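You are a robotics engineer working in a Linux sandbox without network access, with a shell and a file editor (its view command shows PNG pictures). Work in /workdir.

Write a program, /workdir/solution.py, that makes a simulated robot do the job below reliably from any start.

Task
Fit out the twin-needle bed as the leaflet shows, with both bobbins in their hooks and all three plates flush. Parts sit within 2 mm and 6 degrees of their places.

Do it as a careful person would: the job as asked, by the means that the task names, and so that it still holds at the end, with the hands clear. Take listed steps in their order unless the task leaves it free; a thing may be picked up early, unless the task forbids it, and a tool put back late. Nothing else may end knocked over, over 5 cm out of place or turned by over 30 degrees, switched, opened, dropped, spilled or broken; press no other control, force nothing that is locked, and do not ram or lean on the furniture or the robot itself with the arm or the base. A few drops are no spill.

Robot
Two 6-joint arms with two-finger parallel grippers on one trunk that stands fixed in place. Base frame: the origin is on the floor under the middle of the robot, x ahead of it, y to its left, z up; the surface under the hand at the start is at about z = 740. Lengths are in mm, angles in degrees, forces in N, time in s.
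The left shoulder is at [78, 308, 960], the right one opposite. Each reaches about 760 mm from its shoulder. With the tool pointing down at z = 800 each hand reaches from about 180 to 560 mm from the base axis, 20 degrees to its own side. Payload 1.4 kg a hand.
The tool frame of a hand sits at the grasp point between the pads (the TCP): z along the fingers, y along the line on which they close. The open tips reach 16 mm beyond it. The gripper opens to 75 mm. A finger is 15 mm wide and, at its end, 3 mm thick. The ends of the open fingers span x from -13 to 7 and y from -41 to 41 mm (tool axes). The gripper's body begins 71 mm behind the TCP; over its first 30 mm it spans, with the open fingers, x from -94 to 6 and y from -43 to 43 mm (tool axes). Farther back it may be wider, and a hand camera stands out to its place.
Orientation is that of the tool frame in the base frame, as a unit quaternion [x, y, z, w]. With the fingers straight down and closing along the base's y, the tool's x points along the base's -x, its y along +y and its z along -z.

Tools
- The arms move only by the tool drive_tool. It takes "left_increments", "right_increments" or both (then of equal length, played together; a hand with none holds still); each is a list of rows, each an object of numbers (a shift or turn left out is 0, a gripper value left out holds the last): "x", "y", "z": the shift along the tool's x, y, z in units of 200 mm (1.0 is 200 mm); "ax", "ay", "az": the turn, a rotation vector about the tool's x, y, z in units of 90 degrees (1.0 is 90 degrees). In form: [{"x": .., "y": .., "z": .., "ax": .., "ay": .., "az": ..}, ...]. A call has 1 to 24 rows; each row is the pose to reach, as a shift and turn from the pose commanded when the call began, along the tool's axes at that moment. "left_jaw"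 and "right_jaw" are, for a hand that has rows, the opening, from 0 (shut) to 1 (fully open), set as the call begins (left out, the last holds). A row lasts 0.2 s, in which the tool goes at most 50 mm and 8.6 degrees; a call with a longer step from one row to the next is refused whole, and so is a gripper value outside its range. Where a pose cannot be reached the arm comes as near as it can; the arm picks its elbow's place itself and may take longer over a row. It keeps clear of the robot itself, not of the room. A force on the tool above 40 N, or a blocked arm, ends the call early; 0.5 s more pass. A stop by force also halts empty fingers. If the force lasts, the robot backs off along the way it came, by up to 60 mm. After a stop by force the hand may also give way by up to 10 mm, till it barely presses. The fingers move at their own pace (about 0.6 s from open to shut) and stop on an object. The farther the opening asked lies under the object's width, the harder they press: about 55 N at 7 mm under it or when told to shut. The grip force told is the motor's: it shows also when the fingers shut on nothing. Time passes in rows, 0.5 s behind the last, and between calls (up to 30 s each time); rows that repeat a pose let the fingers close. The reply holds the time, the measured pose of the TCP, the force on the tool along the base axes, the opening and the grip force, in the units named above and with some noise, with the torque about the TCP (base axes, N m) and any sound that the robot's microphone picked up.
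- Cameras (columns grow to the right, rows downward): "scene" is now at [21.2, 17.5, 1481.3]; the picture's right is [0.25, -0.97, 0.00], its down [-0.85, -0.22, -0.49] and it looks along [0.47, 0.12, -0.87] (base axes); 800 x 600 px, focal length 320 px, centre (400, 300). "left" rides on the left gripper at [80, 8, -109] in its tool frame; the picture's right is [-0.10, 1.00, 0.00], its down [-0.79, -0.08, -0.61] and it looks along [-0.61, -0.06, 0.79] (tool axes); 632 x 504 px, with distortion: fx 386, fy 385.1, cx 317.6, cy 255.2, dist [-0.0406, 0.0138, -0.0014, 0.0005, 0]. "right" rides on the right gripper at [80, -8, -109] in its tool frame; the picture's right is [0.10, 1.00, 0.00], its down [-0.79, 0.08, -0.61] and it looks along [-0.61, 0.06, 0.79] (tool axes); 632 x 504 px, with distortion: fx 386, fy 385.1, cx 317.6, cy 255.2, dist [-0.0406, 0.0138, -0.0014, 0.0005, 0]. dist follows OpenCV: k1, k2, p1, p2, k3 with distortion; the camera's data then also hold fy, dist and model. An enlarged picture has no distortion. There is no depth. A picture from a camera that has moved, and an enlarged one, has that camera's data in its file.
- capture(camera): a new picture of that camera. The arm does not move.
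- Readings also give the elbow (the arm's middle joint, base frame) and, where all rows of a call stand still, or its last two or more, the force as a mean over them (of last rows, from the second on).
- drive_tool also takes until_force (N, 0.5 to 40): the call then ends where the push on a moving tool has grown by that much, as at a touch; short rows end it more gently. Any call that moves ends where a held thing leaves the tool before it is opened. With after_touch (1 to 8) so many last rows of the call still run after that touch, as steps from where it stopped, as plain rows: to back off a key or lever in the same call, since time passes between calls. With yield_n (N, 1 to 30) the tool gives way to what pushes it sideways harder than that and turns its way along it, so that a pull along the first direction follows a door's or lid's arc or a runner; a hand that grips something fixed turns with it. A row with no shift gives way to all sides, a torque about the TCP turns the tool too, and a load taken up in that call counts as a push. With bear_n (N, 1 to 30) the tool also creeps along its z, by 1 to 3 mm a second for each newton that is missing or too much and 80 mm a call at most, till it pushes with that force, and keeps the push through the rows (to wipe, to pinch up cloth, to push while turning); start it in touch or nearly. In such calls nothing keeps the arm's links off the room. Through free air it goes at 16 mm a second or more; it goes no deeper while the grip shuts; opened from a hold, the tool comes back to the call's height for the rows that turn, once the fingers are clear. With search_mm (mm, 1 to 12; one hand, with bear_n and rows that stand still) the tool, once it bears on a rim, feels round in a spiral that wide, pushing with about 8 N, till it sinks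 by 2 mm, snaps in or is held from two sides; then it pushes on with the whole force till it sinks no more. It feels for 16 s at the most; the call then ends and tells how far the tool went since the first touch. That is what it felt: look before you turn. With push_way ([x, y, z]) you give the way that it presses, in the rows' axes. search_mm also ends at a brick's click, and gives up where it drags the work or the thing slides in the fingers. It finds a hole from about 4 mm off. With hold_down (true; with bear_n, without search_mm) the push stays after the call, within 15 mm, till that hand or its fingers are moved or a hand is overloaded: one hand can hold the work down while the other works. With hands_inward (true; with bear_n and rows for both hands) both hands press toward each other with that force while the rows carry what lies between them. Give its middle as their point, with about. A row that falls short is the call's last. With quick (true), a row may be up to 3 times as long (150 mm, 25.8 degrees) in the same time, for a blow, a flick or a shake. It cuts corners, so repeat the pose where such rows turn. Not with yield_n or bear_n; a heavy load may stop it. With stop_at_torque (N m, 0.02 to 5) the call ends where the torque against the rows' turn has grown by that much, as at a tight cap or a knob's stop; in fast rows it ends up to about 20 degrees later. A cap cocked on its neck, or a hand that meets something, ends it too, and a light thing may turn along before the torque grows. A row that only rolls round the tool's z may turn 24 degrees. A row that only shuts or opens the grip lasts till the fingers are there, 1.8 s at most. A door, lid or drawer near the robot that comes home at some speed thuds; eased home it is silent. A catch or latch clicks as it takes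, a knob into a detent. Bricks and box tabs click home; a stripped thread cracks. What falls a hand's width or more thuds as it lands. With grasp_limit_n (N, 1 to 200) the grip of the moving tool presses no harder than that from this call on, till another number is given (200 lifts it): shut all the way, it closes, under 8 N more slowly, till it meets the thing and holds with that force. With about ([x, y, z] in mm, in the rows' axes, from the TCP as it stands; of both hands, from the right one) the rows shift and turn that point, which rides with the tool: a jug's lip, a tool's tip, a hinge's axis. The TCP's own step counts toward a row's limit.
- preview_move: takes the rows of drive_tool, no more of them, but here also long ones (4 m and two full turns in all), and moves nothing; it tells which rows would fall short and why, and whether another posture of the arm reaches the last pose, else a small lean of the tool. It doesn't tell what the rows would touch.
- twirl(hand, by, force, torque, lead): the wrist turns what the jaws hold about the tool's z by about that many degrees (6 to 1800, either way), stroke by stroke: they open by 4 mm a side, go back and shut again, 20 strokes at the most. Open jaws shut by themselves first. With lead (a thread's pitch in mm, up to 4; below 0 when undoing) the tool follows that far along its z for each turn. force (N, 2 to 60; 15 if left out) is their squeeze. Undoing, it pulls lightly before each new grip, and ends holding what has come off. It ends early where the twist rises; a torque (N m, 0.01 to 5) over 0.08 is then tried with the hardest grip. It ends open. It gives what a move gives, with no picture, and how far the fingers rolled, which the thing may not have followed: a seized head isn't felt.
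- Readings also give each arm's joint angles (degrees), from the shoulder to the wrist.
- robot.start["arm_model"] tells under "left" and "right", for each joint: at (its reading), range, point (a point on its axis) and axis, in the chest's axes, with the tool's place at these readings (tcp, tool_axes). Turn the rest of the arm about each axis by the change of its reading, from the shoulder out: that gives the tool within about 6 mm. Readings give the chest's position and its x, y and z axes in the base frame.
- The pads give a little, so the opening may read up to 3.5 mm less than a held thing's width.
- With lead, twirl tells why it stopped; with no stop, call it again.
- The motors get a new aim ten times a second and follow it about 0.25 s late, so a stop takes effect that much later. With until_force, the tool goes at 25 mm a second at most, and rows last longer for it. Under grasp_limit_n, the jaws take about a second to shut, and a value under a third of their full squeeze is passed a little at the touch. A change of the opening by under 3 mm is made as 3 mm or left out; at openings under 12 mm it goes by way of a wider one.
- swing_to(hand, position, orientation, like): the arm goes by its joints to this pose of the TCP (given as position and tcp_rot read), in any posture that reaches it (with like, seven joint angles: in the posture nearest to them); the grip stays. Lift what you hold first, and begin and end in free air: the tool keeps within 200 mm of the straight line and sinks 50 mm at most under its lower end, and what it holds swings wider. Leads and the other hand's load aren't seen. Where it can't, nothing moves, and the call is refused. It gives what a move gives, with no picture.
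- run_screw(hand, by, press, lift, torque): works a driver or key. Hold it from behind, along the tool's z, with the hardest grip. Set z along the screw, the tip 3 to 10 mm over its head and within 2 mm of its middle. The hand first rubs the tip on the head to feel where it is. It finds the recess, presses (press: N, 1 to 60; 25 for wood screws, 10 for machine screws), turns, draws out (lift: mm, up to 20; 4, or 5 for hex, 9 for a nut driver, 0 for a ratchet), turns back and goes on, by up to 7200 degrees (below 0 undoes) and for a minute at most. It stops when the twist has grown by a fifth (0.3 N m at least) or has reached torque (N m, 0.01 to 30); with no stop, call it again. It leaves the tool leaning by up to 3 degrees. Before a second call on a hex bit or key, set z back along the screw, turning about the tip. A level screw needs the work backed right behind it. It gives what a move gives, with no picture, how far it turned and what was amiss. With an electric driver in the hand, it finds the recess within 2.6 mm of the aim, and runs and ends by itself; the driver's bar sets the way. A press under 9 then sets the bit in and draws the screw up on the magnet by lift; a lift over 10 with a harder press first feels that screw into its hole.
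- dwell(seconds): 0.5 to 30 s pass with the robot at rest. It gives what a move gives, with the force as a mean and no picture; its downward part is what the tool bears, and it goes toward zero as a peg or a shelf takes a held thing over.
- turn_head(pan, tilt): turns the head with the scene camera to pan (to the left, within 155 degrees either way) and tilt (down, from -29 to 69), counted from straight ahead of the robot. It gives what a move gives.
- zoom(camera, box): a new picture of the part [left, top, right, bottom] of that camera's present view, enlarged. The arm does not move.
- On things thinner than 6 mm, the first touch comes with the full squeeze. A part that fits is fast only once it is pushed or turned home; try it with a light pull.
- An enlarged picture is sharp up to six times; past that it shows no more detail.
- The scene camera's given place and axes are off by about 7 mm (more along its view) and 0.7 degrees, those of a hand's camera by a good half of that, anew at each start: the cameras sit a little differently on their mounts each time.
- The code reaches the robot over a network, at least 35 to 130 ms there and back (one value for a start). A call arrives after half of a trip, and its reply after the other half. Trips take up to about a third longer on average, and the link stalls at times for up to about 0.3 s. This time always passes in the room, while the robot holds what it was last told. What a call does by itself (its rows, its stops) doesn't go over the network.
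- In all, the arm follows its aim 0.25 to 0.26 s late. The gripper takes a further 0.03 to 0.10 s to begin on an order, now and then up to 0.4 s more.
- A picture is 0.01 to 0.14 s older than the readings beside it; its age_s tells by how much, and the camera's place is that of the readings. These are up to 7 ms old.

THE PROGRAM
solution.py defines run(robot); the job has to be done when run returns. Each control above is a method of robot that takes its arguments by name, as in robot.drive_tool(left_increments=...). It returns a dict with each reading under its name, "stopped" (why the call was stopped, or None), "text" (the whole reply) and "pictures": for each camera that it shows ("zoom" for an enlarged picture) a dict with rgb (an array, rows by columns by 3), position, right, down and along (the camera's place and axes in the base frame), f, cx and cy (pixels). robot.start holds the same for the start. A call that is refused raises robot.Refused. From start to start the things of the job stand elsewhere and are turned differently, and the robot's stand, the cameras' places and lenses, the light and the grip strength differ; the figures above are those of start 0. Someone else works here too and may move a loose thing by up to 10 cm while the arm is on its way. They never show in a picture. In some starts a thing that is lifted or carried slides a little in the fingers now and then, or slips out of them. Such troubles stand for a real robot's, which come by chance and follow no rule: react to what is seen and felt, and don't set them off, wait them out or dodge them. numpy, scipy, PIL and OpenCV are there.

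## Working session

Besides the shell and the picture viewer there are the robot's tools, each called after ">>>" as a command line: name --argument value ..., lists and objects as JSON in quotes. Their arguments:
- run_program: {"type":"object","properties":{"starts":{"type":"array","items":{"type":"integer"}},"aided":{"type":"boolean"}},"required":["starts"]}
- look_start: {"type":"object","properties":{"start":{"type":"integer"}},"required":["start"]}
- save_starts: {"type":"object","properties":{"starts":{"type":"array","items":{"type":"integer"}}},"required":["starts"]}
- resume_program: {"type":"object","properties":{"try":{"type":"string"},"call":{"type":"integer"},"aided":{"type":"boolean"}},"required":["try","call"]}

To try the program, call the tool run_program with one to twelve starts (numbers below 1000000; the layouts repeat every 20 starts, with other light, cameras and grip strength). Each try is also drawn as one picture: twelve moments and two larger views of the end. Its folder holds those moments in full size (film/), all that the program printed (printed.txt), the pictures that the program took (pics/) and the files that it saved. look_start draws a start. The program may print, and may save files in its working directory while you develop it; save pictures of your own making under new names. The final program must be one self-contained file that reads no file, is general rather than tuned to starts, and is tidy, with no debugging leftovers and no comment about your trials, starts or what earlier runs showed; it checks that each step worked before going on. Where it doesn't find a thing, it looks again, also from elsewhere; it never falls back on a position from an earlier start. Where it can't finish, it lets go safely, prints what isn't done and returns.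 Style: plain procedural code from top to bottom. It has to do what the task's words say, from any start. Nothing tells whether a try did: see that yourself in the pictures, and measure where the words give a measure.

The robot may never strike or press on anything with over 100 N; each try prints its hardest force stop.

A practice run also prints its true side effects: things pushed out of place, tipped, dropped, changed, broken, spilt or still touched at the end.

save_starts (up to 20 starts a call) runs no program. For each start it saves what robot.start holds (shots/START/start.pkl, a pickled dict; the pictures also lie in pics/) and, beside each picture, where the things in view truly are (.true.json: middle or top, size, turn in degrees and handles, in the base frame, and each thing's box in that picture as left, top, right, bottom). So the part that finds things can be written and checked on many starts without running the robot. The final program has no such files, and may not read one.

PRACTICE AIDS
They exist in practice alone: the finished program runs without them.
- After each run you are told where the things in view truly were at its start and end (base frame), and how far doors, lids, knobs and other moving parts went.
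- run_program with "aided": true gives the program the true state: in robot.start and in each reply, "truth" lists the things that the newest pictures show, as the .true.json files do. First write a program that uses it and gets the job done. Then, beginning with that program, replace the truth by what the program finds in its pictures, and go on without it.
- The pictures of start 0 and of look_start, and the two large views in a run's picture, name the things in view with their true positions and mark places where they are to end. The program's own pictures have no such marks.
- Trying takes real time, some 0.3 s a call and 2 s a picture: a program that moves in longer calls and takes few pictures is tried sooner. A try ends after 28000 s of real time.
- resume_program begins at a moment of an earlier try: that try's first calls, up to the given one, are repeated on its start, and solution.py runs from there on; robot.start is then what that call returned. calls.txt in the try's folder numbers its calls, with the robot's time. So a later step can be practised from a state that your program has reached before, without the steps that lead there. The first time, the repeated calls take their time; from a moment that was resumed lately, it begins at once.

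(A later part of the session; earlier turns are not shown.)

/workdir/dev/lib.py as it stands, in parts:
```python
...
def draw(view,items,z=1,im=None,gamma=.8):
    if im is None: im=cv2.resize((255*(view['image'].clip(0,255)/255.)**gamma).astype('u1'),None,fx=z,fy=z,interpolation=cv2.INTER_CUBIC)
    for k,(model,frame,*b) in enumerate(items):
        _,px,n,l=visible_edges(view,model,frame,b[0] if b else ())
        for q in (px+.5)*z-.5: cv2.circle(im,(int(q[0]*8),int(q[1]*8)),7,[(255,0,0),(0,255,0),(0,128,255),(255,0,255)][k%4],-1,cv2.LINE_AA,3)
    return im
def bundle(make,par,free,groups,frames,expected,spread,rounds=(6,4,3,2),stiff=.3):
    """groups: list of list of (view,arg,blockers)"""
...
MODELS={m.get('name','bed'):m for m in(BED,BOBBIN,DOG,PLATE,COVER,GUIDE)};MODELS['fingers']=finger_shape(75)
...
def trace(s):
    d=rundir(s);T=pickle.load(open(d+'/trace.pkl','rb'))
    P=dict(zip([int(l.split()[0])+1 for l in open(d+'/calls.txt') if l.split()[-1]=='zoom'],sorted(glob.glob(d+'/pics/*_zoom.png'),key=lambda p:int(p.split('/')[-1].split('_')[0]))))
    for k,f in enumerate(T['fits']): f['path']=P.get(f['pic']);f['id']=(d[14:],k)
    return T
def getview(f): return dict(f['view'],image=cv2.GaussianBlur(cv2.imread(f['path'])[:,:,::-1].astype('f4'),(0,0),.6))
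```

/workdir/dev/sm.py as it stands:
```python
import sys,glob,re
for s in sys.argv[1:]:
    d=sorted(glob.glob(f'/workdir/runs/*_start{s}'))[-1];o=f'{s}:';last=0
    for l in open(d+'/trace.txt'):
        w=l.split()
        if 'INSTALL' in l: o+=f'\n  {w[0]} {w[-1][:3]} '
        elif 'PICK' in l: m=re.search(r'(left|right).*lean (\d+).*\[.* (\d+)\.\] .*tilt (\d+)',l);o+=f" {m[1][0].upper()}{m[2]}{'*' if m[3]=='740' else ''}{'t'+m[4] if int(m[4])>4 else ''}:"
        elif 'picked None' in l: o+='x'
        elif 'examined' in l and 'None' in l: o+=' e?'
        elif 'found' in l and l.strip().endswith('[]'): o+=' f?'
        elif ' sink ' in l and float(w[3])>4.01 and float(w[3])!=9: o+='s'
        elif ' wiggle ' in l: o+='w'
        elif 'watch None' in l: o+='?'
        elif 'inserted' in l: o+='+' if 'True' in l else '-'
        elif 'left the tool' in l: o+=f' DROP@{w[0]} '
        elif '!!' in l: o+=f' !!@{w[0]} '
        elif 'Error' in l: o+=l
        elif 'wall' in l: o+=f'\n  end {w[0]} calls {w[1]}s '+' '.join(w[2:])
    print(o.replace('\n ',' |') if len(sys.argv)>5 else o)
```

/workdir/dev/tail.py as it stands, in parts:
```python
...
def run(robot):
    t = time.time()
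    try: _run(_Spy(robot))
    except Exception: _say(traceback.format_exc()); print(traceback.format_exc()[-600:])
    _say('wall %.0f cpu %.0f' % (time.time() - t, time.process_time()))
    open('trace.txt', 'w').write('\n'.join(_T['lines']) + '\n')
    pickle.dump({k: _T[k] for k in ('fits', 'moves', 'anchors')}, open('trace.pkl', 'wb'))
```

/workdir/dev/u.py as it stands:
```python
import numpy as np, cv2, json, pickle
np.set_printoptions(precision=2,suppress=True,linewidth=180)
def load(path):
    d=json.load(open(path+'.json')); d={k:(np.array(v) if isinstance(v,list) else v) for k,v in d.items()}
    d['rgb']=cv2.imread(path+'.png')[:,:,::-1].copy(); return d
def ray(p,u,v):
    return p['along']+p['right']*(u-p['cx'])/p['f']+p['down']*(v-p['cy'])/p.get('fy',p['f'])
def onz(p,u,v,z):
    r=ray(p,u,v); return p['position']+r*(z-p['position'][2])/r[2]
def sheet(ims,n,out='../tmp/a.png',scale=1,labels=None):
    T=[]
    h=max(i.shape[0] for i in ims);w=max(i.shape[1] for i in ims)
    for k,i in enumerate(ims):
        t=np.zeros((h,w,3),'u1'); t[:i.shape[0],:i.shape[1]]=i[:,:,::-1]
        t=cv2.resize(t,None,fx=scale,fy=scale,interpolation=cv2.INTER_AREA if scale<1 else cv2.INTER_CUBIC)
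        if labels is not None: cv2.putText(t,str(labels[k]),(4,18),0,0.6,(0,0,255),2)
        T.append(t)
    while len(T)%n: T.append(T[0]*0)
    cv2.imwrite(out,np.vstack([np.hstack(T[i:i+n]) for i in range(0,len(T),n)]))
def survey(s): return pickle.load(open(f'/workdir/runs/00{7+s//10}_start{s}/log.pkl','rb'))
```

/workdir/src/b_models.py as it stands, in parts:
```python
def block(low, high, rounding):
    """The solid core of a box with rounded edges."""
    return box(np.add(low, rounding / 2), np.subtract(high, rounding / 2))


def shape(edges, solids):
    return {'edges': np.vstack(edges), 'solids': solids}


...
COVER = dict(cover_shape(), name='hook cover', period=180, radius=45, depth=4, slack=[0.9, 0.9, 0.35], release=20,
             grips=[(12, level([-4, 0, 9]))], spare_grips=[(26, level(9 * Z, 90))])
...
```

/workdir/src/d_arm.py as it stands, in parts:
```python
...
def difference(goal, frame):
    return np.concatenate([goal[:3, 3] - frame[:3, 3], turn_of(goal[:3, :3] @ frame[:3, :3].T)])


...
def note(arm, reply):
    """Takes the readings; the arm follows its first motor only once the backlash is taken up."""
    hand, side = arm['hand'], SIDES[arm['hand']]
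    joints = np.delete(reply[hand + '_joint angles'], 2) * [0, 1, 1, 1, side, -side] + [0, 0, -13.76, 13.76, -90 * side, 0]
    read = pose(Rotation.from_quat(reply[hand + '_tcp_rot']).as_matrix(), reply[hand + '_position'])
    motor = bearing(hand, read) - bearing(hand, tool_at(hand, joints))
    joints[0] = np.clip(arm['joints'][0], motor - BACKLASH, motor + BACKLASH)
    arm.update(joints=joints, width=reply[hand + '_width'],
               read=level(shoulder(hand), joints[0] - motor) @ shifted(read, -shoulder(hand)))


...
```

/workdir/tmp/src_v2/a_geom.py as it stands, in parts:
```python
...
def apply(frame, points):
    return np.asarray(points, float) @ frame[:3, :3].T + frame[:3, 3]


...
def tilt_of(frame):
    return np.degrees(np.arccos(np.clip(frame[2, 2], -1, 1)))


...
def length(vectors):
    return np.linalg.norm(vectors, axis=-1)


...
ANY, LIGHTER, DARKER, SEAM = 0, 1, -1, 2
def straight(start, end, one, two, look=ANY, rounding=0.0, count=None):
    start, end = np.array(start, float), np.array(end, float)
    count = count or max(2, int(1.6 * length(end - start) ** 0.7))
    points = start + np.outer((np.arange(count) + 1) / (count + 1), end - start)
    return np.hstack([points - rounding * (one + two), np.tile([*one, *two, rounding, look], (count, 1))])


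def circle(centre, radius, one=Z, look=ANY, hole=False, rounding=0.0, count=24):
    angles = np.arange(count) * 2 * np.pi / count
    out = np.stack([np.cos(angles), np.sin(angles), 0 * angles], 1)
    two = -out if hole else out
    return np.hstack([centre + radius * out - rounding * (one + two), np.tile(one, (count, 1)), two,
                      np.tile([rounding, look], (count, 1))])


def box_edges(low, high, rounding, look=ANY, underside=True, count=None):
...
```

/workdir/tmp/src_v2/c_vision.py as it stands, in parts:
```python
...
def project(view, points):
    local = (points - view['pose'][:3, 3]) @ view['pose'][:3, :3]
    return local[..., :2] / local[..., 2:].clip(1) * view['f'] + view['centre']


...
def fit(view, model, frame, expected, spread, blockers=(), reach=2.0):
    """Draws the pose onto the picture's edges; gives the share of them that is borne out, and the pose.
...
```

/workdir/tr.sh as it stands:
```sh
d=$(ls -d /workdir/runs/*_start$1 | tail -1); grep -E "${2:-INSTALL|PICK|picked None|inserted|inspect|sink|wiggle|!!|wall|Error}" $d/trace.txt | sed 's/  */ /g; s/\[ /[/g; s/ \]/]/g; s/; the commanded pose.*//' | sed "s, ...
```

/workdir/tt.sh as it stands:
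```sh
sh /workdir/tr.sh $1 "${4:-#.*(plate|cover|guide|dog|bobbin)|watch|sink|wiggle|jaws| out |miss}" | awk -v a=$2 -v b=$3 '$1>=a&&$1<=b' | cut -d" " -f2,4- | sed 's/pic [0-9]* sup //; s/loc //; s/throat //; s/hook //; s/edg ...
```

>>> run_program --starts '[32,20,22,23]'

```text
start 32: the program ran to its end; ended at 1080 s after 651 calls; force stops 0; side effects: none; picture: runs/015_start32/film.png
truly, at the start (base frame, mm): topstitch bobbin middle [570.0, -271.0, 762.0], turned -76.0 degrees; hook cover middle [482.0, 223.0, 765.0], turned 2.0 degrees; topstitch bobbin middle [629.0, -257.0, 762.0], turned -76.0 degrees; hook cover middle [581.0, 227.0, 765.0], turned 2.0 degrees; twin feed dog middle [512.0, -286.0, 762.0], turned 14.0 degrees; brass throat plate middle [392.0, 220.0, 759.0], turned 2.0 degrees; edge guide middle [449.0, -301.0, 758.0], turned -76.0 degrees; plate board middle [492.0, 223.0, 748.0], turned -88.0 degrees; bobbin board middle [536.0, -280.0, 750.0], turned -76.0 degrees
truly, at the end (base frame, mm): topstitch bobbin middle [600.0, 62.0, 787.0], turned 11.0 degrees; hook cover middle [600.0, -40.0, 804.0], turned -90.0 degrees; hook cover middle [582.0, 227.0, 765.0], turned 2.0 degrees; twin feed dog middle [600.0, 10.0, 794.0], turned -91.0 degrees; brass throat plate middle [600.0, 10.0, 798.0], turned 90.0 degrees; edge guide middle [449.0, -301.0, 758.0], turned -76.0 degrees; bobbin board middle [536.0, -280.0, 750.0], turned -76.0 degrees; plate board middle [492.0, 223.0, 748.0], turned -88.0 degrees; tension disc middle [600.0, -615.0, 759.0], turned -90.0 degrees
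survey
    view = from_above([zoom_on(robot, 'scene', lens, [x, y, TABLE], 480) for x in (340, 600) for y in (-270, 70, 410)])
                       ~~~~~~~^^^^^^^^^^^^^^^^^^^^^^^^^^^^^^^^^^^^^^^^^^
  File "solution.py", line 1154, in g
    r = f(*a, **k)
  File "solution.py", line 640, in zoom_on
    return view_of(robot.zoom(camera=camera, box=corners)['pictures']['zoom'])
                   ~~~~~~~~~~^^^^^^^^^^^^^^^^^^^^^^^^^^^^
  File "solution.py", line 1192, in call
    if _T['calls'] > CAP: raise RuntimeError('CAP')
                          ^^^^^^^^^^^^^^^^^^^^^^^^^
RuntimeError: CAP

start 20: the program ran to its end; ended at 1007 s after 651 calls; force stops 0; side effects: twin cover is still touched; picture: runs/015_start20/film.png
truly, at the start (base frame, mm): topstitch bobbin middle [446.0, -135.0, 762.0], turned -98.0 degrees; hook cover middle [406.0, 342.0, 765.0], turned 3.0 degrees; topstitch bobbin middle [506.0, -142.0, 762.0], turned -98.0 degrees; hook cover middle [506.0, 347.0, 765.0], turned 3.0 degrees; twin feed dog middle [387.0, -127.0, 762.0], turned -8.0 degrees; brass throat plate middle [316.0, 338.0, 759.0], turned 3.0 degrees; edge guide middle [322.0, -117.0, 758.0], turned -98.0 degrees; bobbin board middle [411.0, -130.0, 750.0], turned -98.0 degrees; plate board middle [416.0, 343.0, 748.0], turned -87.0 degrees; tension disc middle [550.0, -515.0, 759.0], turned -90.0 degrees
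truly, at the end (base frame, mm): topstitch bobbin middle [550.0, 162.0, 787.0], turned -49.0 degrees; hook cover middle [435.0, 230.0, 748.0], turned -92.0 degrees; topstitch bobbin middle [550.0, 58.0, 787.0], turned -66.0 degrees; hook cover middle [508.0, 347.0, 765.0], turned 3.0 degrees; twin feed dog middle [550.0, 110.0, 794.0], turned 90.0 degrees; brass throat plate middle [550.0, 110.0, 798.0], turned -90.0 degrees; edge guide middle [322.0, -117.0, 758.0], turned -98.0 degrees; plate board middle [418.0, 343.0, 748.0], turned -87.0 degrees; tension disc middle [550.0, -515.0, 759.0], turned -90.0 degrees; leaflet middle [749.0, 220.0, 873.0], turned -90.0 degrees; tension disc middle [610.0, -515.0, 759.0], turned -90.0 degrees; bobbin board middle [411.0, -130.0, 750.0], turned -98.0 degrees; disc board middle [610.0, -575.0, 750.0], turned -90.0 degrees; felt washer middle [670.0, -515.0, 759.0], turned -90.0 degrees
truly, parts that move: blue kit box lid flap turns from 90 (shut) to 0 (open) degrees: 0 at the start, 0 to 0 on the way, 0 at the end
abs(step).max() / 2.5)):
                             ~~~~~^^^^^^^^^^^^^^^^^^^^^^^^^^^^^^^^^^^^^^^^^^^
  File "solution.py", line 1154, in g
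    r = f(*a, **k)
  File "solution.py", line 569, in pulse
    if not play(arm, [before, push, push, before + step]):
           ~~~~^^^^^^^^^^^^^^^^^^^^^^^^^^^^^^^^^^^^^^^^^^
  File "solution.py", line 534, in play
    reply = arm['robot'].drive_tool(**{hand + '_increments': rows}, **options)
  File "solution.py", line 1192, in call
    if _T['calls'] > CAP: raise RuntimeError('CAP')
                          ^^^^^^^^^^^^^^^^^^^^^^^^^
RuntimeError: CAP

start 22: the program ran to its end; ended at 794 s after 539 calls; force stops 0; side effects: none; picture: runs/015_start22/film.png
truly, at the start (base frame, mm): topstitch bobbin middle [460.0, -176.0, 762.0], turned -109.0 degrees; hook cover middle [427.0, 312.0, 765.0], turned -6.0 degrees; topstitch bobbin middle [516.0, -196.0, 762.0], turned -109.0 degrees; hook cover middle [526.0, 301.0, 765.0], turned -6.0 degrees; twin feed dog middle [403.0, -157.0, 762.0], turned -19.0 degrees; brass throat plate middle [337.0, 322.0, 759.0], turned -6.0 degrees; edge guide middle [342.0, -135.0, 758.0], turned -109.0 degrees; plate board middle [436.0, 311.0, 748.0], turned -96.0 degrees; bobbin board middle [427.0, -165.0, 750.0], turned -109.0 degrees
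truly, at the end (base frame, mm): hook cover middle [600.0, 9.0, 804.0], turned -90.0 degrees; hook cover middle [600.0, 111.0, 804.0], turned -90.0 degrees; twin feed dog middle [600.0, 60.0, 794.0], turned 90.0 degrees; brass throat plate middle [600.0, 60.0, 798.0], turned -90.0 degrees; edge guide middle [541.0, 11.0, 809.0], turned -90.0 degrees; plate board middle [436.0, 311.0, 748.0], turned -96.0 degrees; bobbin board middle [427.0, -165.0, 750.0], turned -109.0 degrees; tension disc middle [600.0, -565.0, 759.0], turned -90.0 degrees; tension disc middle [660.0, -565.0, 759.0], turned -90.0 degrees; disc board middle [660.0, -625.0, 750.0], turned -90.0 degrees
truly, parts that move: blue kit box lid flap turns from 90 (shut) to 0 (open) degrees: 0 at the start, 0 to 0 on the way, 0 at the end
The bed is fitted out.

start 23: the program ran to its end; ended at 825 s after 577 calls; force stops 0; side effects: none; picture: runs/015_start23/film.png
truly, at the start (base frame, mm): topstitch bobbin middle [539.0, -195.0, 762.0], turned -56.0 degrees; hook cover middle [444.0, 232.0, 765.0], turned 17.0 degrees; topstitch bobbin middle [588.0, -161.0, 762.0], turned -56.0 degrees; hook cover middle [540.0, 262.0, 765.0], turned 17.0 degrees; twin feed dog middle [489.0, -229.0, 762.0], turned 34.0 degrees; brass throat plate middle [358.0, 206.0, 759.0], turned 17.0 degrees; edge guide middle [435.0, -264.0, 758.0], turned -56.0 degrees; bobbin board middle [509.0, -215.0, 750.0], turned -56.0 degrees; plate board middle [454.0, 235.0, 748.0], turned -73.0 degrees
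truly, at the end (base frame, mm): hook cover middle [600.0, 9.0, 804.0], turned 90.0 degrees; hook cover middle [600.0, 110.0, 804.0], turned 90.0 degrees; twin feed dog middle [600.0, 60.0, 794.0], turned 90.0 degrees; brass throat plate middle [600.0, 60.0, 798.0], turned 90.0 degrees; edge guide middle [541.0, 10.0, 809.0], turned -90.0 degrees; plate board middle [454.0, 235.0, 748.0], turned -73.0 degrees; bobbin board middle [509.0, -215.0, 750.0], turned -56.0 degrees; tension disc middle [600.0, -565.0, 759.0], turned -90.0 degrees; tension disc middle [660.0, -565.0, 759.0], turned -90.0 degrees
truly, parts that move: blue kit box lid flap turns from 90 (shut) to 0 (open) degrees: 0 at the start, 0 to 0 on the way, 0 at the end
The bed is fitted out.
```

```bash
cd /workdir && sed -i 's/print(traceback.format_exc()\[-600:\])/print(traceback.format_exc()[-60:])/' dev/tail.py && python dev/sm.py 32 20 22 23 | cut -c1-300; for s in 32 20 22 23; do echo $s $(grep -c pulse runs/015_start$s/trace.txt) pulses $(grep -c zoom runs/015_start$s/calls.txt) zooms; done
```

```text
32:
  24 bob  R14*: e? L34:sw+
  101 bob  R34:s+
  147 dog  f? R146*t179: R90*t102: R62*t69: L62*t92: R42:ss+
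  473 pla  L38:sw+
  518 cov  L14*: R34:sww+ R38:sw+
  648 cov     if _T['calls'] > CAP: raise RuntimeError('CAP')
RuntimeError: CAP

  end 651 calls 1080s wall 900 cpu 172
20:
  23 bob  L34:s+
  68 bob  R14*: L30:ssw+
  140 dog  L30:sw+
  184 pla  L22:sw+
  221 cov  L30: DROP@241 - L138*t169:x L138*t170:x L146*t177:x L146*t177:x L146*t177:x L146*t177:x L146*t177:x L146*t177:    if _T['calls'] > CAP: raise RuntimeError('CAP')
RuntimeError: CAP

  end 651 calls 1007s wall 889 cpu 187
22:
  23 bob  R14*: L30:s+
  90 bob  R14*: L38:s+
  172 dog  R14*: L34:s+ L38:s+ L38:s+
  321 pla  L34:sw+
  376 cov  L42:sw+
  430 cov  L30:sww+
  480 gui  L30:s+
  end 539 calls 794s wall 674 cpu 77
23:
  23 bob  R14*: L30:s+
  93 bob  R38:s+
  131 dog  R14*: L34:s+ L38:ss+ L38:s+ L38:ssw+
  355 pla  L34:sw+
  405 cov  L42:sww+
  453 cov  L30:sw+
  521 gui  R34:ss+
  end 577 calls 825s wall 699 cpu 79
32 166 pulses 230 zooms
20 269 pulses 209 zooms
22 148 pulses 200 zooms
23 156 pulses 229 zooms
```

```bash
cd /workdir && for s in 32 20 22 23; do grep -B1 -A1 " inspect" runs/015_start$s/trace.txt | grep -E "#|out" | paste - - | sed 's/  */ /g; s/loc//; s/pic [0-9]* sup//' | cut -d' ' -f4- ; done; sh tt.sh 20 236 275 "#.*cover|found|examined|PICK|!!|travel|jaws"; sh tt.sh 32 147 180 "#.*dog|found|examined|PICK" | tail -22
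```

```text
#32  bobbin  0.84 [ 0.49 -0.06 0.39 0.03 -0.03 0. ]	 101 160 out 0.73
#49  bobbin  0.85 [ 0.4 0.38 0.3 -0.02 -0.06 0. ]	 147 220 out 0.59
#163  feed dog  0.60 [-1.21 -0.31 0.95 0.11 0.42 -0.54]	 473 811 out 0.56
#176  throat plate  0.68 [ 0.13 -0.37 0.41 0.01 -0.13 0.05]	 518 879 out 0.55
#203  hook cover  0.55 [ 1.46 1.01 1.24 1.16 -0.7 -0.14]	 596 1005 out 3.28
#220  hook cover  0.60 [ 0.81 0.41 -0.05 1.26 -0.19 -0.16]	 648 1074 out 1.11
#21  bobbin  0.84 [ 0.17 -0.01 0.39 0.02 -0.07 -0. ]	 68 95 out 0.52
#51  bobbin  0.77 [ 0.3 -0.38 0.34 -0.04 0.01 -0. ]	 140 201 out 0.72
#68  feed dog  0.52 [-2.62 0.63 2.14 0.18 0.84 -0.08]	 184 262 out 0.99
#81  throat plate  0.73 [ 0.62 -0.34 -0. 0. 0. 0.01]	 221 317 out 0.52
#25  bobbin  0.83 [ 0.64 -0.11 0.38 -0. -0.1 0. ]	 90 143 out 0.88
#49  bobbin  0.79 [ 0.54 -0.75 0.45 -0.03 0. -0. ]	 172 269 out 0.97
#70  feed dog  0.51 [-3.22 0.45 2.13 -0.75 0.93 -0.01]	 253 393 out 1.29
#87  feed dog  0.47 [-3.69 0.25 2.88 -0.72 0.89 -0.63]	 284 432 out 2.11
#104  feed dog  0.53 [-2.9 0.62 2.02 -0.61 0.89 -0.22]	 321 481 out 1.14
#119  throat plate  0.68 [ 0.21 -0.28 0.39 0.04 -0.22 0.1 ]	 376 560 out 0.65
#134  hook cover  0.67 [ 0.23 -0.03 0.09 -0.23 0.25 -0.14]	 430 638 out 0.46
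#151  hook cover  0.77 [ 0.41 -0.03 0.15 -0.32 0.16 -0.06]	 480 711 out 0.70
#168  edge guide  0.55 [-0.7 0.53 0.45 -0.2 0.95 -0.09]	 537 788 out 0.46
#27  bobbin  0.83 [ 0.02 -0.32 0.47 0.01 -0.02 0. ]	 93 147 out 0.51
#41  bobbin  0.87 [-0.08 0.41 0.46 0.08 -0. 0. ]	 131 202 out 0.61
#61  feed dog  0.50 [-3.56 0.39 2.42 -0.55 1.12 -0.15]	 209 326 out 1.56
#83  feed dog  0.51 [-3.18 0.17 2.12 -0.64 0.94 -0.3 ]	 255 383 out 1.27
#102  feed dog  0.49 [-3.4 0.36 2.12 -0.49 0.96 0.12]	 293 428 out 1.30
#128  feed dog  0.51 [-2.8 0.45 1.88 -0.64 0.85 0.28]	 355 504 out 1.08
#143  throat plate  0.68 [ 0.53 -0.33 0.22 0.13 -0.26 0.17]	 405 578 out 0.72
#158  hook cover  0.69 [ 0.39 -0.05 0.06 -0.36 0.24 -0.16]	 453 651 out 0.56
#176  hook cover  0.77 [ 0.61 -0.22 0.05 -0.35 0.11 -0.09]	 521 749 out 0.75
#197  edge guide  0.57 [ 0.09 -0.36 0.08 -0.24 0.59 -0.63]	 575 818 out 0.34
236 #84 cover 0.50 [-0.12 -0.12 0.04 -0.05 -0.06 0.19]
237 jaws 0 11.2 (34.9, 0.1)
238 #85 cover 0.50 [-0.85 0.27 -0.45 -0.47 -0.29 -0.46]
239 travel left [390.34 335.67 794.23] off [-0.77 -0.05 0.1 0.08 0.08 -0.02] w 11.2
241 !! STOPPED drive_tool stopped in row 6 (left hand): the held thing left the tool
242 travel left [522.13 59.94 841.03] off [-145.85 179.58 -42. -0.03 0.56 -0.23] w 0.0
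243 travel left [310. 430. 960.] off [-0.86 -1.06 -4.87 -0.24 1.03 0.35] w 0.0
251 found cover [([376.0, 273.0, 745.0], -179, 13)]
252 travel left [366.14 267.53 807.74] off [-2.02 -0.65 -4.31 -0.54 1.07 -0.5] w 75.1
253 #86 cover 0.66 [1.73 -0.35 -3.58 -2.02 1.1 0.02]
253 #87 cover 0.67 [1.82 -0.33 -3.65 -2.1 1.1 -0.02]
253 #88 cover 0.36 [19.09 19.52 -0.33 11.98 7.67 1.74]
253 #89 cover 0.71 [1.84 1.08 -9.43 -1.89 1.11 0.06]
253 #90 cover 0.33 [29.66 18.55 -9.48 -6.44 8.15 2.71]
253 examined left ([378.0, 272.0, 745.0], 2, 169)
254 travel left [377.48 279.42 790.76] off [-1.83 -0. -3.72 0.56 0.74 0.61] w 75.1
255 #91 cover 0.53 [-5.04 -2.58 7.89 -0.07 2.03 -0.09]
255 #92 cover 0.53 [-5.04 -2.57 7.89 -0.08 2.02 -0.11]
255 #93 cover 0.37 [-5.01 16.42 -23.41 7.73 2.73 -1.06]
255 #94 cover 0.49 [-2.19 4.48 3.73 26.82 -2.61 10.67]
255 #95 cover 0.26 [-4.59 -0.72 23.29 -8.67 3.46 -1.72]
255 examined left ([373.0, 269.0, 753.0], -179, 169)
255 PICK cover left cost 433 lean 138 w 26 [373. 269. 753.] -179 [370. 20. 740.] -45 tilt 169 108
256 travel left [373.42 276.88 775.62] off [-0.07 0.61 -2.78 0.04 -0.08 0.15] w 47.9
257 #96 cover 0.45 [0.43 1.19 0.14 -0.21 0.03 0.1]
258 travel left [373.16 278.07 760.74] off [0.98 -2.25 10.99 -0.85 -0.05 0.25] w 47.9
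267 #97 cover 0.42 [1.56 -1.95 -0.14 -0.21 0.07 -0.43]
158 examined right ([529.0, -306.0, 750.0], -75, 1)
160 #51 feed dog 0.67 [-3.65 5.02 2.54 -0.17 1.59 0.05]
160 examined right ([525.0, -301.0, 752.0], -75, 2)
162 #52 feed dog 0.83 [4.06 -1.84 -2.61 0.33 -1.57 0.42]
162 examined right ([529.0, -303.0, 750.0], -75, 2)
171 found feed dog []
171 found feed dog [([532.0, -302.0, 750.0], 104, 0)]
173 #53 feed dog 0.75 [-6.29 -0.56 2.35 -0.44 1.45 1.06]
173 #54 feed dog 0.75 [-6.31 -0.52 2.36 -0.44 1.55 1.05]
173 #55 feed dog 0.60 [-8.72 -1. 10.14 9.11 6.75 0.37]
173 #56 feed dog 0.75 [-6.07 -0.42 1.37 -0.47 1.56 1.04]
173 #57 feed dog 0.57 [-4.95 0.71 6.9 20.08 7.19 0.56]
173 examined right ([526.0, -302.0, 761.0], -75, 178)
175 #58 feed dog 0.80 [3.07 -1.98 1.18 -0.09 -1.22 -0.44]
175 #59 feed dog 0.80 [3.06 -1.98 1.19 -0.17 -1.18 -0.5]
175 #60 feed dog 0.43 [1.59 -2.37 -0.93 0.47 -3.02 -0.49]
175 #61 feed dog 0.80 [3.28 -1.99 2.18 -0.15 -1.18 -0.48]
175 #62 feed dog 0.43 [0.53 -2.74 -0.51 0.29 -2.33 -0.65]
175 examined right ([529.0, -304.0, 762.0], -76, 179)
175 PICK feed dog right cost 426 lean 146 w 40 [529. -304. 762.] -76 [370. 20. 740.] -120 tilt 179 116
177 #63 feed dog 0.66 [-0.01 1.01 0.28 -0.31 0.63 0.07]
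179 #64 feed dog 0.70 [0.34 -0.16 -0.32 0.13 -0.18 0.04]
```

```bash
cd /workdir/dev && cat > sh2.py <<'E'
from lib import *
import sys
ims=[];L=[]
for a in sys.argv[1:]:
    s,ids=a.split(':');F=trace(s)['fits']
    for i in ids.split(','):
        f=F[int(i)];ims.append(draw(getview(f),[(MODELS[f['model']],f['seen'],f['blockers'])]));L.append(s+':'+i)
sheet(ims,min(3,len(ims)),labels=L,scale=.85 if len(ims)>3 else 1)
E
python sh2.py 22:70 20:68,86 32:52,203,220
```

```text
(no output)
```

View /workdir/tmp/a.png

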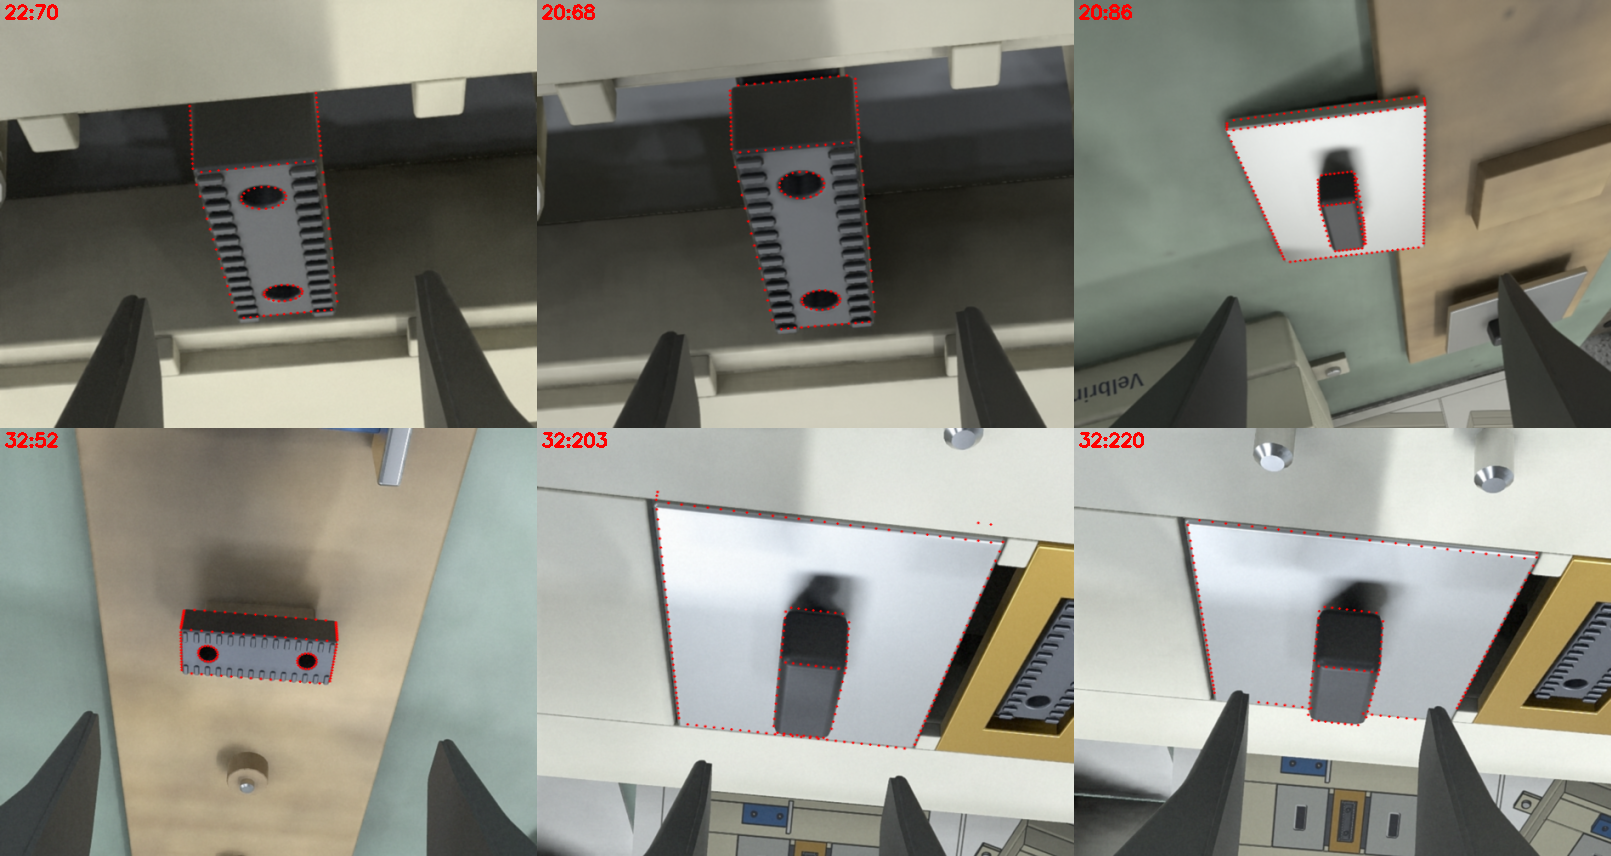

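```bash
cd /workdir/dev && sh ../tt.sh 32 592 597 "#|anchor" && python - <<'E'
from lib import *
ims=[]
for s,i in (('015_start20',68),('014_start38',None),('015_start32',65)):
    F=trace(s)['fits'];f=F[i] if i else [f for f in F if f['model']=='feed dog' and f['by']=='pick'][-1]
    v=getview(f);c=project(v,apply(f['seen'],7*Z)).astype(int);im=draw(v,[],z=2,gamma=.6);x,y=np.clip(c*2-[316,330],0,[1264-632,1008-660]);ims.append(im[y:y+660,x:x+632])
F=trace(32)['fits']
for i in (201,202,219):
    f=F[i];ims.append(np.pad(draw(getview(f),[(MODELS[f['model']],f['seen'],f['blockers'])]),((0,156),(0,0),(0,0))))
sheet(ims,3,scale=.9)
E
```

```text
592 #201 fit bed 0.87 [0.41 0.29 -0.04 -0.02 0.04 0.01]
592 anchor [15. -22.32 -9.53] [2.52 3.03 -1.16]
595 #202 fit bed 0.88 [-0.1 0.22 0.42 0.07 -0.01 0.06]
595 anchor [15.06 -22.48 -9.88] [2.47 3.07 -1.21]
596 #203 cover 0.55 [1.46 1.01 1.24 1.16 -0.7 -0.14]
```

View /workdir/tmp/a.png

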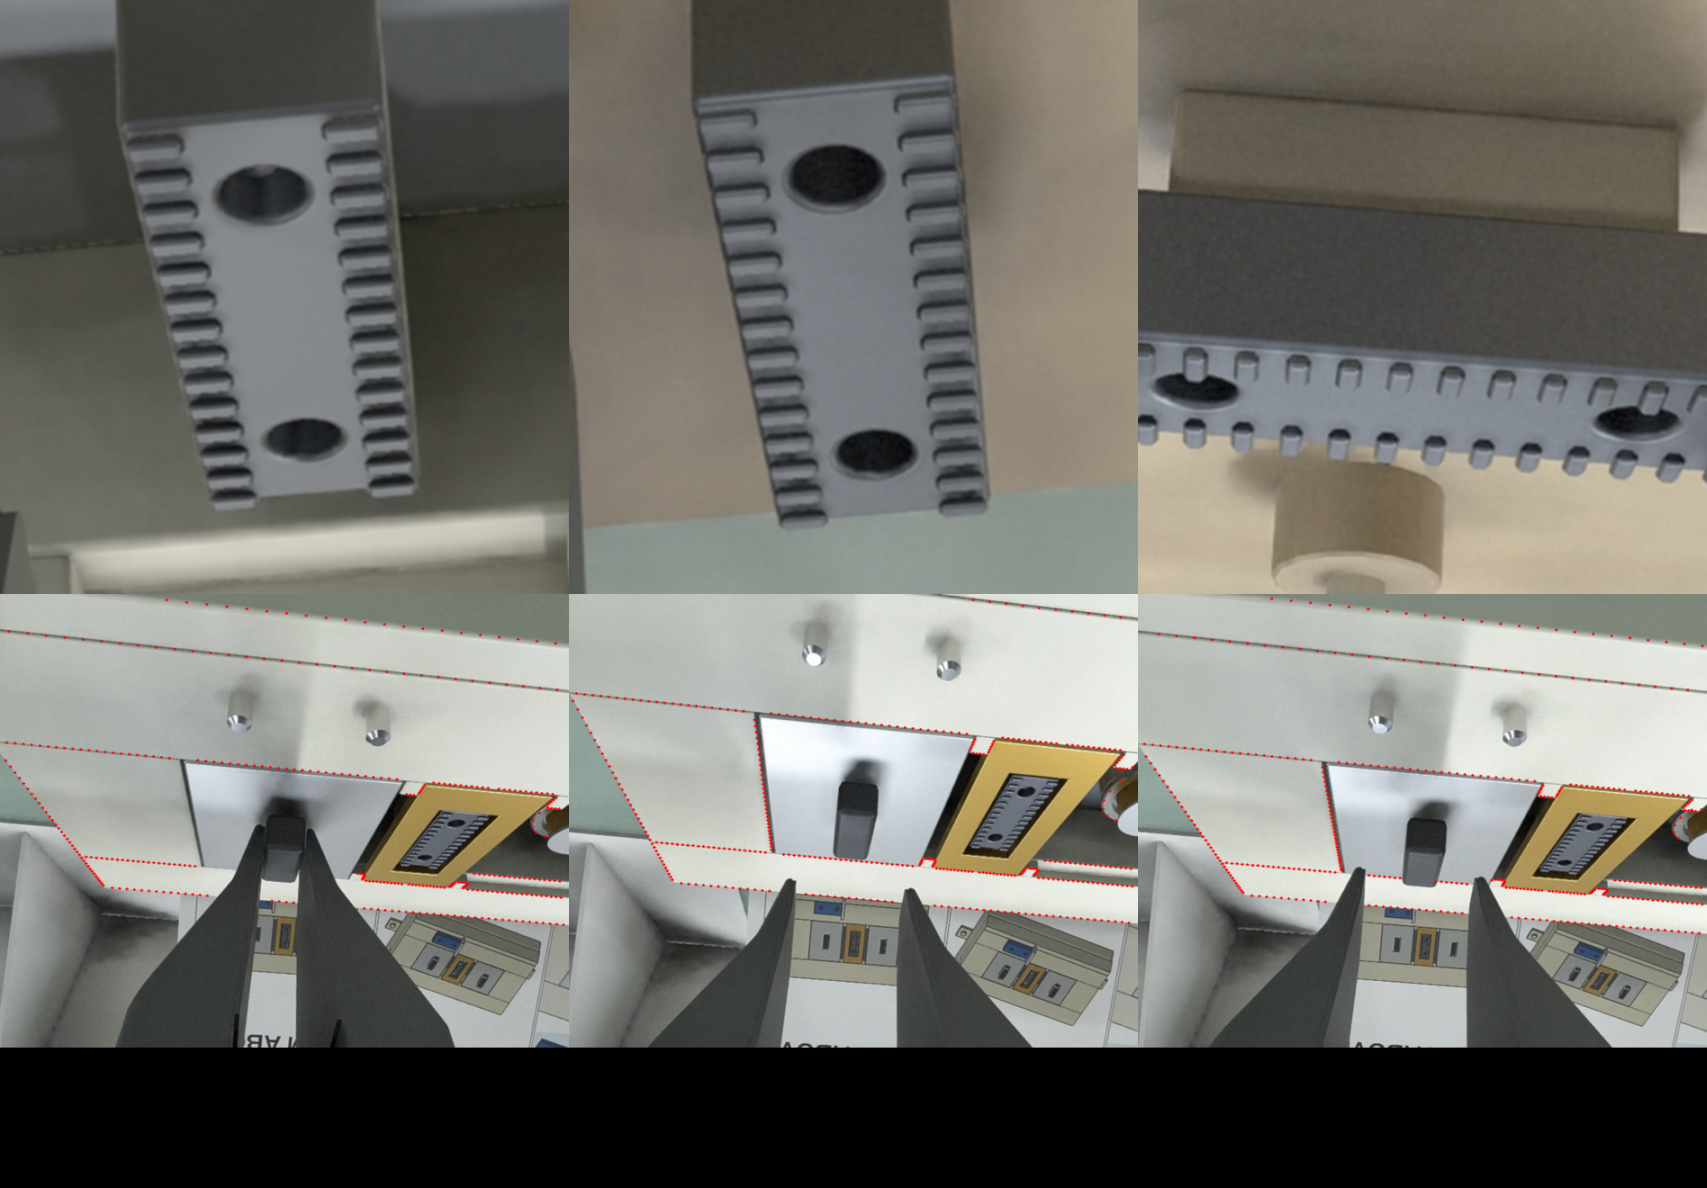

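```bash
cd /workdir/dev && python - <<'E'
from lib import *
F=trace(32)['fits'];ims=[]
for i in (203,220):
    f=F[i];v=getview(f);im=draw(v,[(COVER,f['expected'],f['blockers'])],z=1.6,gamma=2.0);ims.append(im[100:680,150:1000])
    for sp in ([.4,.4,.1,.1,.1,.4],): 
        s,g=fit(v,COVER,f['expected'],f['expected'],sp,f['blockers'],reach=1);print(s,difference(g,f['expected']).round(2))
sheet(ims,2)
E
sh ../tt.sh 32 575 594 "watch|wiggle|sink| out |jaws"; sh ../tt.sh 32 635 650 "watch|wiggle|sink| out |jaws"
```

```text
0.24078078164563288 [ 0.44  0.82  0.    0.03 -0.   -0.19]
0.4729775452794728 [ 0.14  0.34  0.27 -0.    0.15  0.01]
579 watch [-3.7 1.08 5.96 -0.53 2.36 0.15]
582 watch [-1.8 0.19 6.67 -0.8 1.9 0.01]
583 sink 7.7 -> [-1.1 -0.2 -4.4 -0.17 0.36 0.17]
584 jaws 0 11.8 (0.2, 11.8)
586 wiggle [2.2 0.9 -2.3] -> [3.34 -0.19 -1.8 0.2 -0.37 -0.27]
588 watch [0.91 0.34 1.43 -0.2 3.19 -0.2]
588 out 3.89
590 wiggle [2.8 0. -2.6] -> [0.4 0.08 -2.1 -0.24 0.33 0.16]
592 watch [1.01 0.28 -0.2 -0.29 0.11 -0.1]
592 out 0.54
593 jaws 32 31.8 (0.0, 0.0)
638 watch [-0.98 0.43 5.94 -0.63 1.26 0.07]
639 sink 6.9 -> [-1.15 -0.28 -3. -0.18 0.36 0.14]
640 jaws 0 11.7 (0.0, 12.1)
642 wiggle [2.2 0.9 -2.3] -> [1.82 0.47 -3.7 0.14 -0.11 -0.13]
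644 watch [0.13 0.49 0.44 -0.3 0.33 -0.19]
644 out 0.84
645 jaws 32 31.7 (0.1, 0.1)
648 out 1.11
```

View /workdir/tmp/a.png

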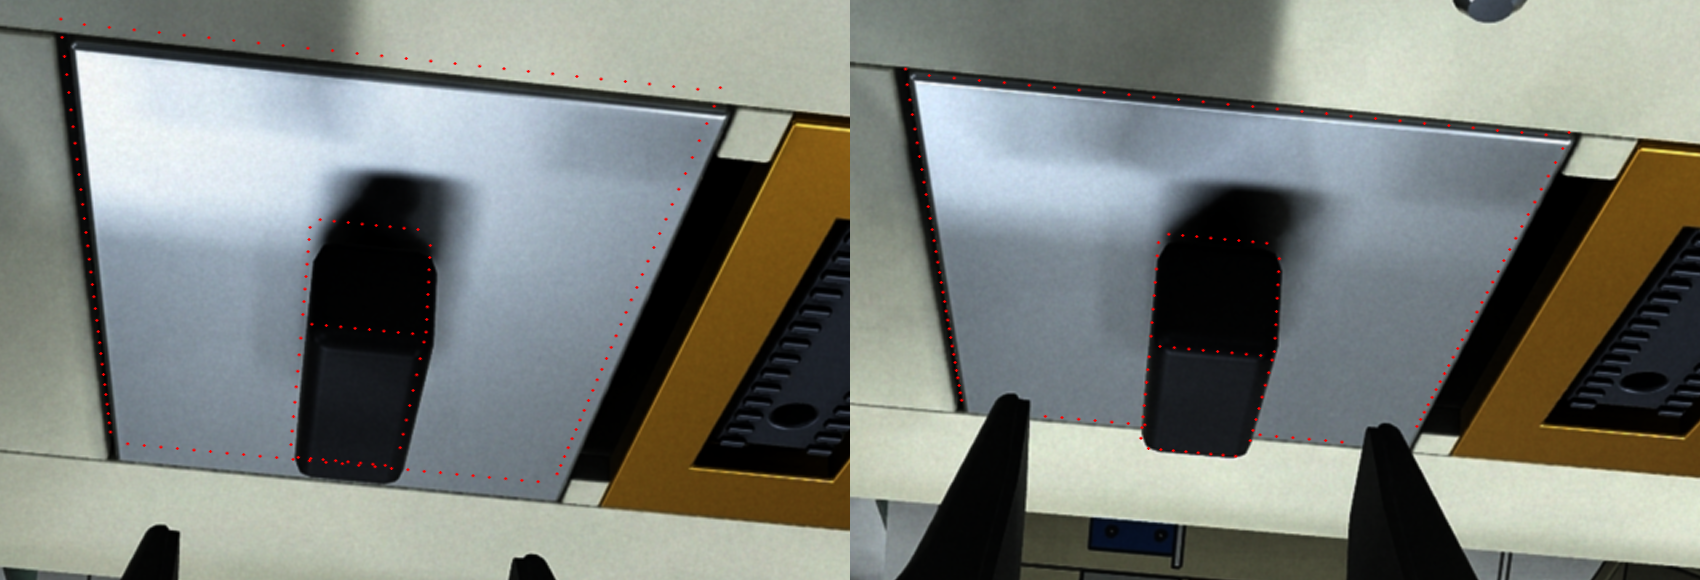

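```bash
cd /workdir/dev && cat > t25.py <<'E'
from lib import *
import json,sys
np.set_printoptions(precision=2,suppress=True,linewidth=200)
for s in sys.argv[1:]:
    F=trace(s)['fits'];o=[];n=0
    for a,b in zip(F,F[1:]):
        if b['pic']==a['pic']+1 and a['path'] and b['path']:
            ja,jb=(json.load(open(f['path'][:-4]+'.json')) for f in (a,b));d=np.subtract(jb['position'],ja['position']);n+=1
            if length(d)>.25: o.append((b['id'][1],b['by'],d))
    print(s,n,*o,sep='\n  ')
print(ja)
E
python t25.py 32 20 22 23; sh ../tt.sh 32 593 595 "."
```

```text
32
  39
  (189, 'see_bed', array([0.3, 0.2, 0.6]))
  (203, 'inspect', array([-0.6, -0.3, -0.9]))
20
  26
22
  51
  (115, 'see_bed', array([-0.2,  0.1, -0.2]))
23
  66
  (165, 'see_bed', array([0.3, 0. , 0.2]))
{'position': [406.6, 10.1, 886.3], 'right': [-0.0249, 0.9995, -0.0208], 'down': [0.3243, 0.0278, 0.9456], 'along': [0.9456, 0.0168, -0.3249], 'f': 527.9, 'cx': 320.0, 'cy': 357.6, 'age_s': 0.118}
593 jaws 32 31.8 (0.0, 0.0)
594 travel right [605.58 -53.29 840.57] off [2.41 1.27 6.2 0.25 -0.47 -0.06] w 31.8
595 #202 fit bed 0.88 [-0.1 0.22 0.42 0.07 -0.01 0.06]
595 anchor [15.06 -22.48 -9.88] [2.47 3.07 -1.21]
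```

```bash
cd /workdir/dev && cat >> mk.py <<'E'
def dog(p,a=0):
    body=[-p['L'],-p['W'],0],[p['L'],p['W'],p['H']],p['r']
    edges=[box_edges(*body,count=14)]+[circle([s*p['d'],0,height],p['h'],face,LIGHTER,hole=True,rounding=p['q'],count=20) for s in (1,-1) for height,face in ((p['H'],Z),(0,-Z))]
    if 'p' in p:
        for x in (np.arange(14)-6.5)*p['p']:
            for s in (1,-1):
                for t in (1,-1): edges.append(straight([x+s*p['a'],t*3.5,p['T']],[x+s*p['a'],t*6.7,p['T']],Z,s*X,LIGHTER,.3,1))
    return shape(edges,[block(*body)])
E
cat > t26.py <<'E'
from mk import *
np.set_printoptions(precision=2,suppress=True,linewidth=200)
A=[f for s in ['014_start%d'%k for k in (20,24,32,38)]+['015_start%d'%k for k in (20,22,23,32)] for f in trace(s)['fits'] if f['model']=='feed dog']
F=[f for f in A if f['by']=='inspect'];E=[f['expected'] for f in F]
p=dict(L=20.,W=7.1,H=9.,r=.4,d=13.,h=2.4,q=.3)
fr=bundle(dog,p,[k for k in p if k not in 'dHq'],[[(getview(f),0,f['blockers'])] for f in F],E,E,np.array([.3,.3,.01,.01,.01,.8]),rounds=(6,5,4,3,2,2,2),stiff=3)
print(np.array([difference(g,f['expected'])[[0,1,5]] for f,g in zip(F,fr)]).T)
p.update(p=2.85,a=.6,T=10.)
fr=bundle(dog,p,[k for k in p if k not in 'dHq'],[[(getview(f),0,f['blockers'])] for f in F],fr,E,np.array([.3,.3,.01,.01,.01,.8]),rounds=(3,3,2,2,2),stiff=3)
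ims=[draw(getview(f),[(dog(p),g,f['blockers'])]) for f,g in zip(F,fr)][:6:2]
G=[f for f in A if f['by'] in('pick','examine') and f['support']>.55 and tilt_of(f['seen'])<5][::2];q=dict(p)
gr=bundle(dog,q,[k for k in p if k not in 'd'],[[(getview(f),0,f['blockers'])] for f in G],[f['seen'] for f in G],[f['seen'] for f in G],np.array([5,5,5,1,1,1]),rounds=(4,3,3,2,2,2),stiff=3)
ims+=[draw(getview(f),[(dog(q),g,f['blockers'])]) for f,g in zip(G,gr) if f['by']=='pick'][:9:3]
sheet([cv2.resize(i[70:430,130:500],None,fx=1.5,fy=1.5,interpolation=cv2.INTER_CUBIC) for i in ims],3)
E
python t26.py
```

```text
support 0.458 med 0.65 {'L': 20.65, 'W': 7.11, 'r': 0.37, 'h': 2.61}
[[ 0.82  0.67  0.98  1.13  0.77  0.85  2.2   0.96  0.83  0.91  0.87  1.14  0.89]
 [ 0.39  0.45  0.17  0.54  0.31  0.25 -0.15  0.43  0.16  0.04  0.2   0.37 -0.36]
 [ 0.39 -0.2   0.14 -0.2   0.09  0.52 -0.03  0.26  0.3   0.22  0.55  0.74 -0.85]]
support 0.559 med 0.48 {'L': 20.67, 'W': 7.13, 'r': 0.46, 'h': 2.61, 'p': 2.91, 'a': 0.65, 'T': 10.06}
support 0.668 med 0.35 {'L': 19.99, 'W': 6.97, 'H': 9.25, 'r': 0.26, 'h': 2.42, 'q': 0.26, 'p': 2.89, 'a': 0.54, 'T': 10.22}
```

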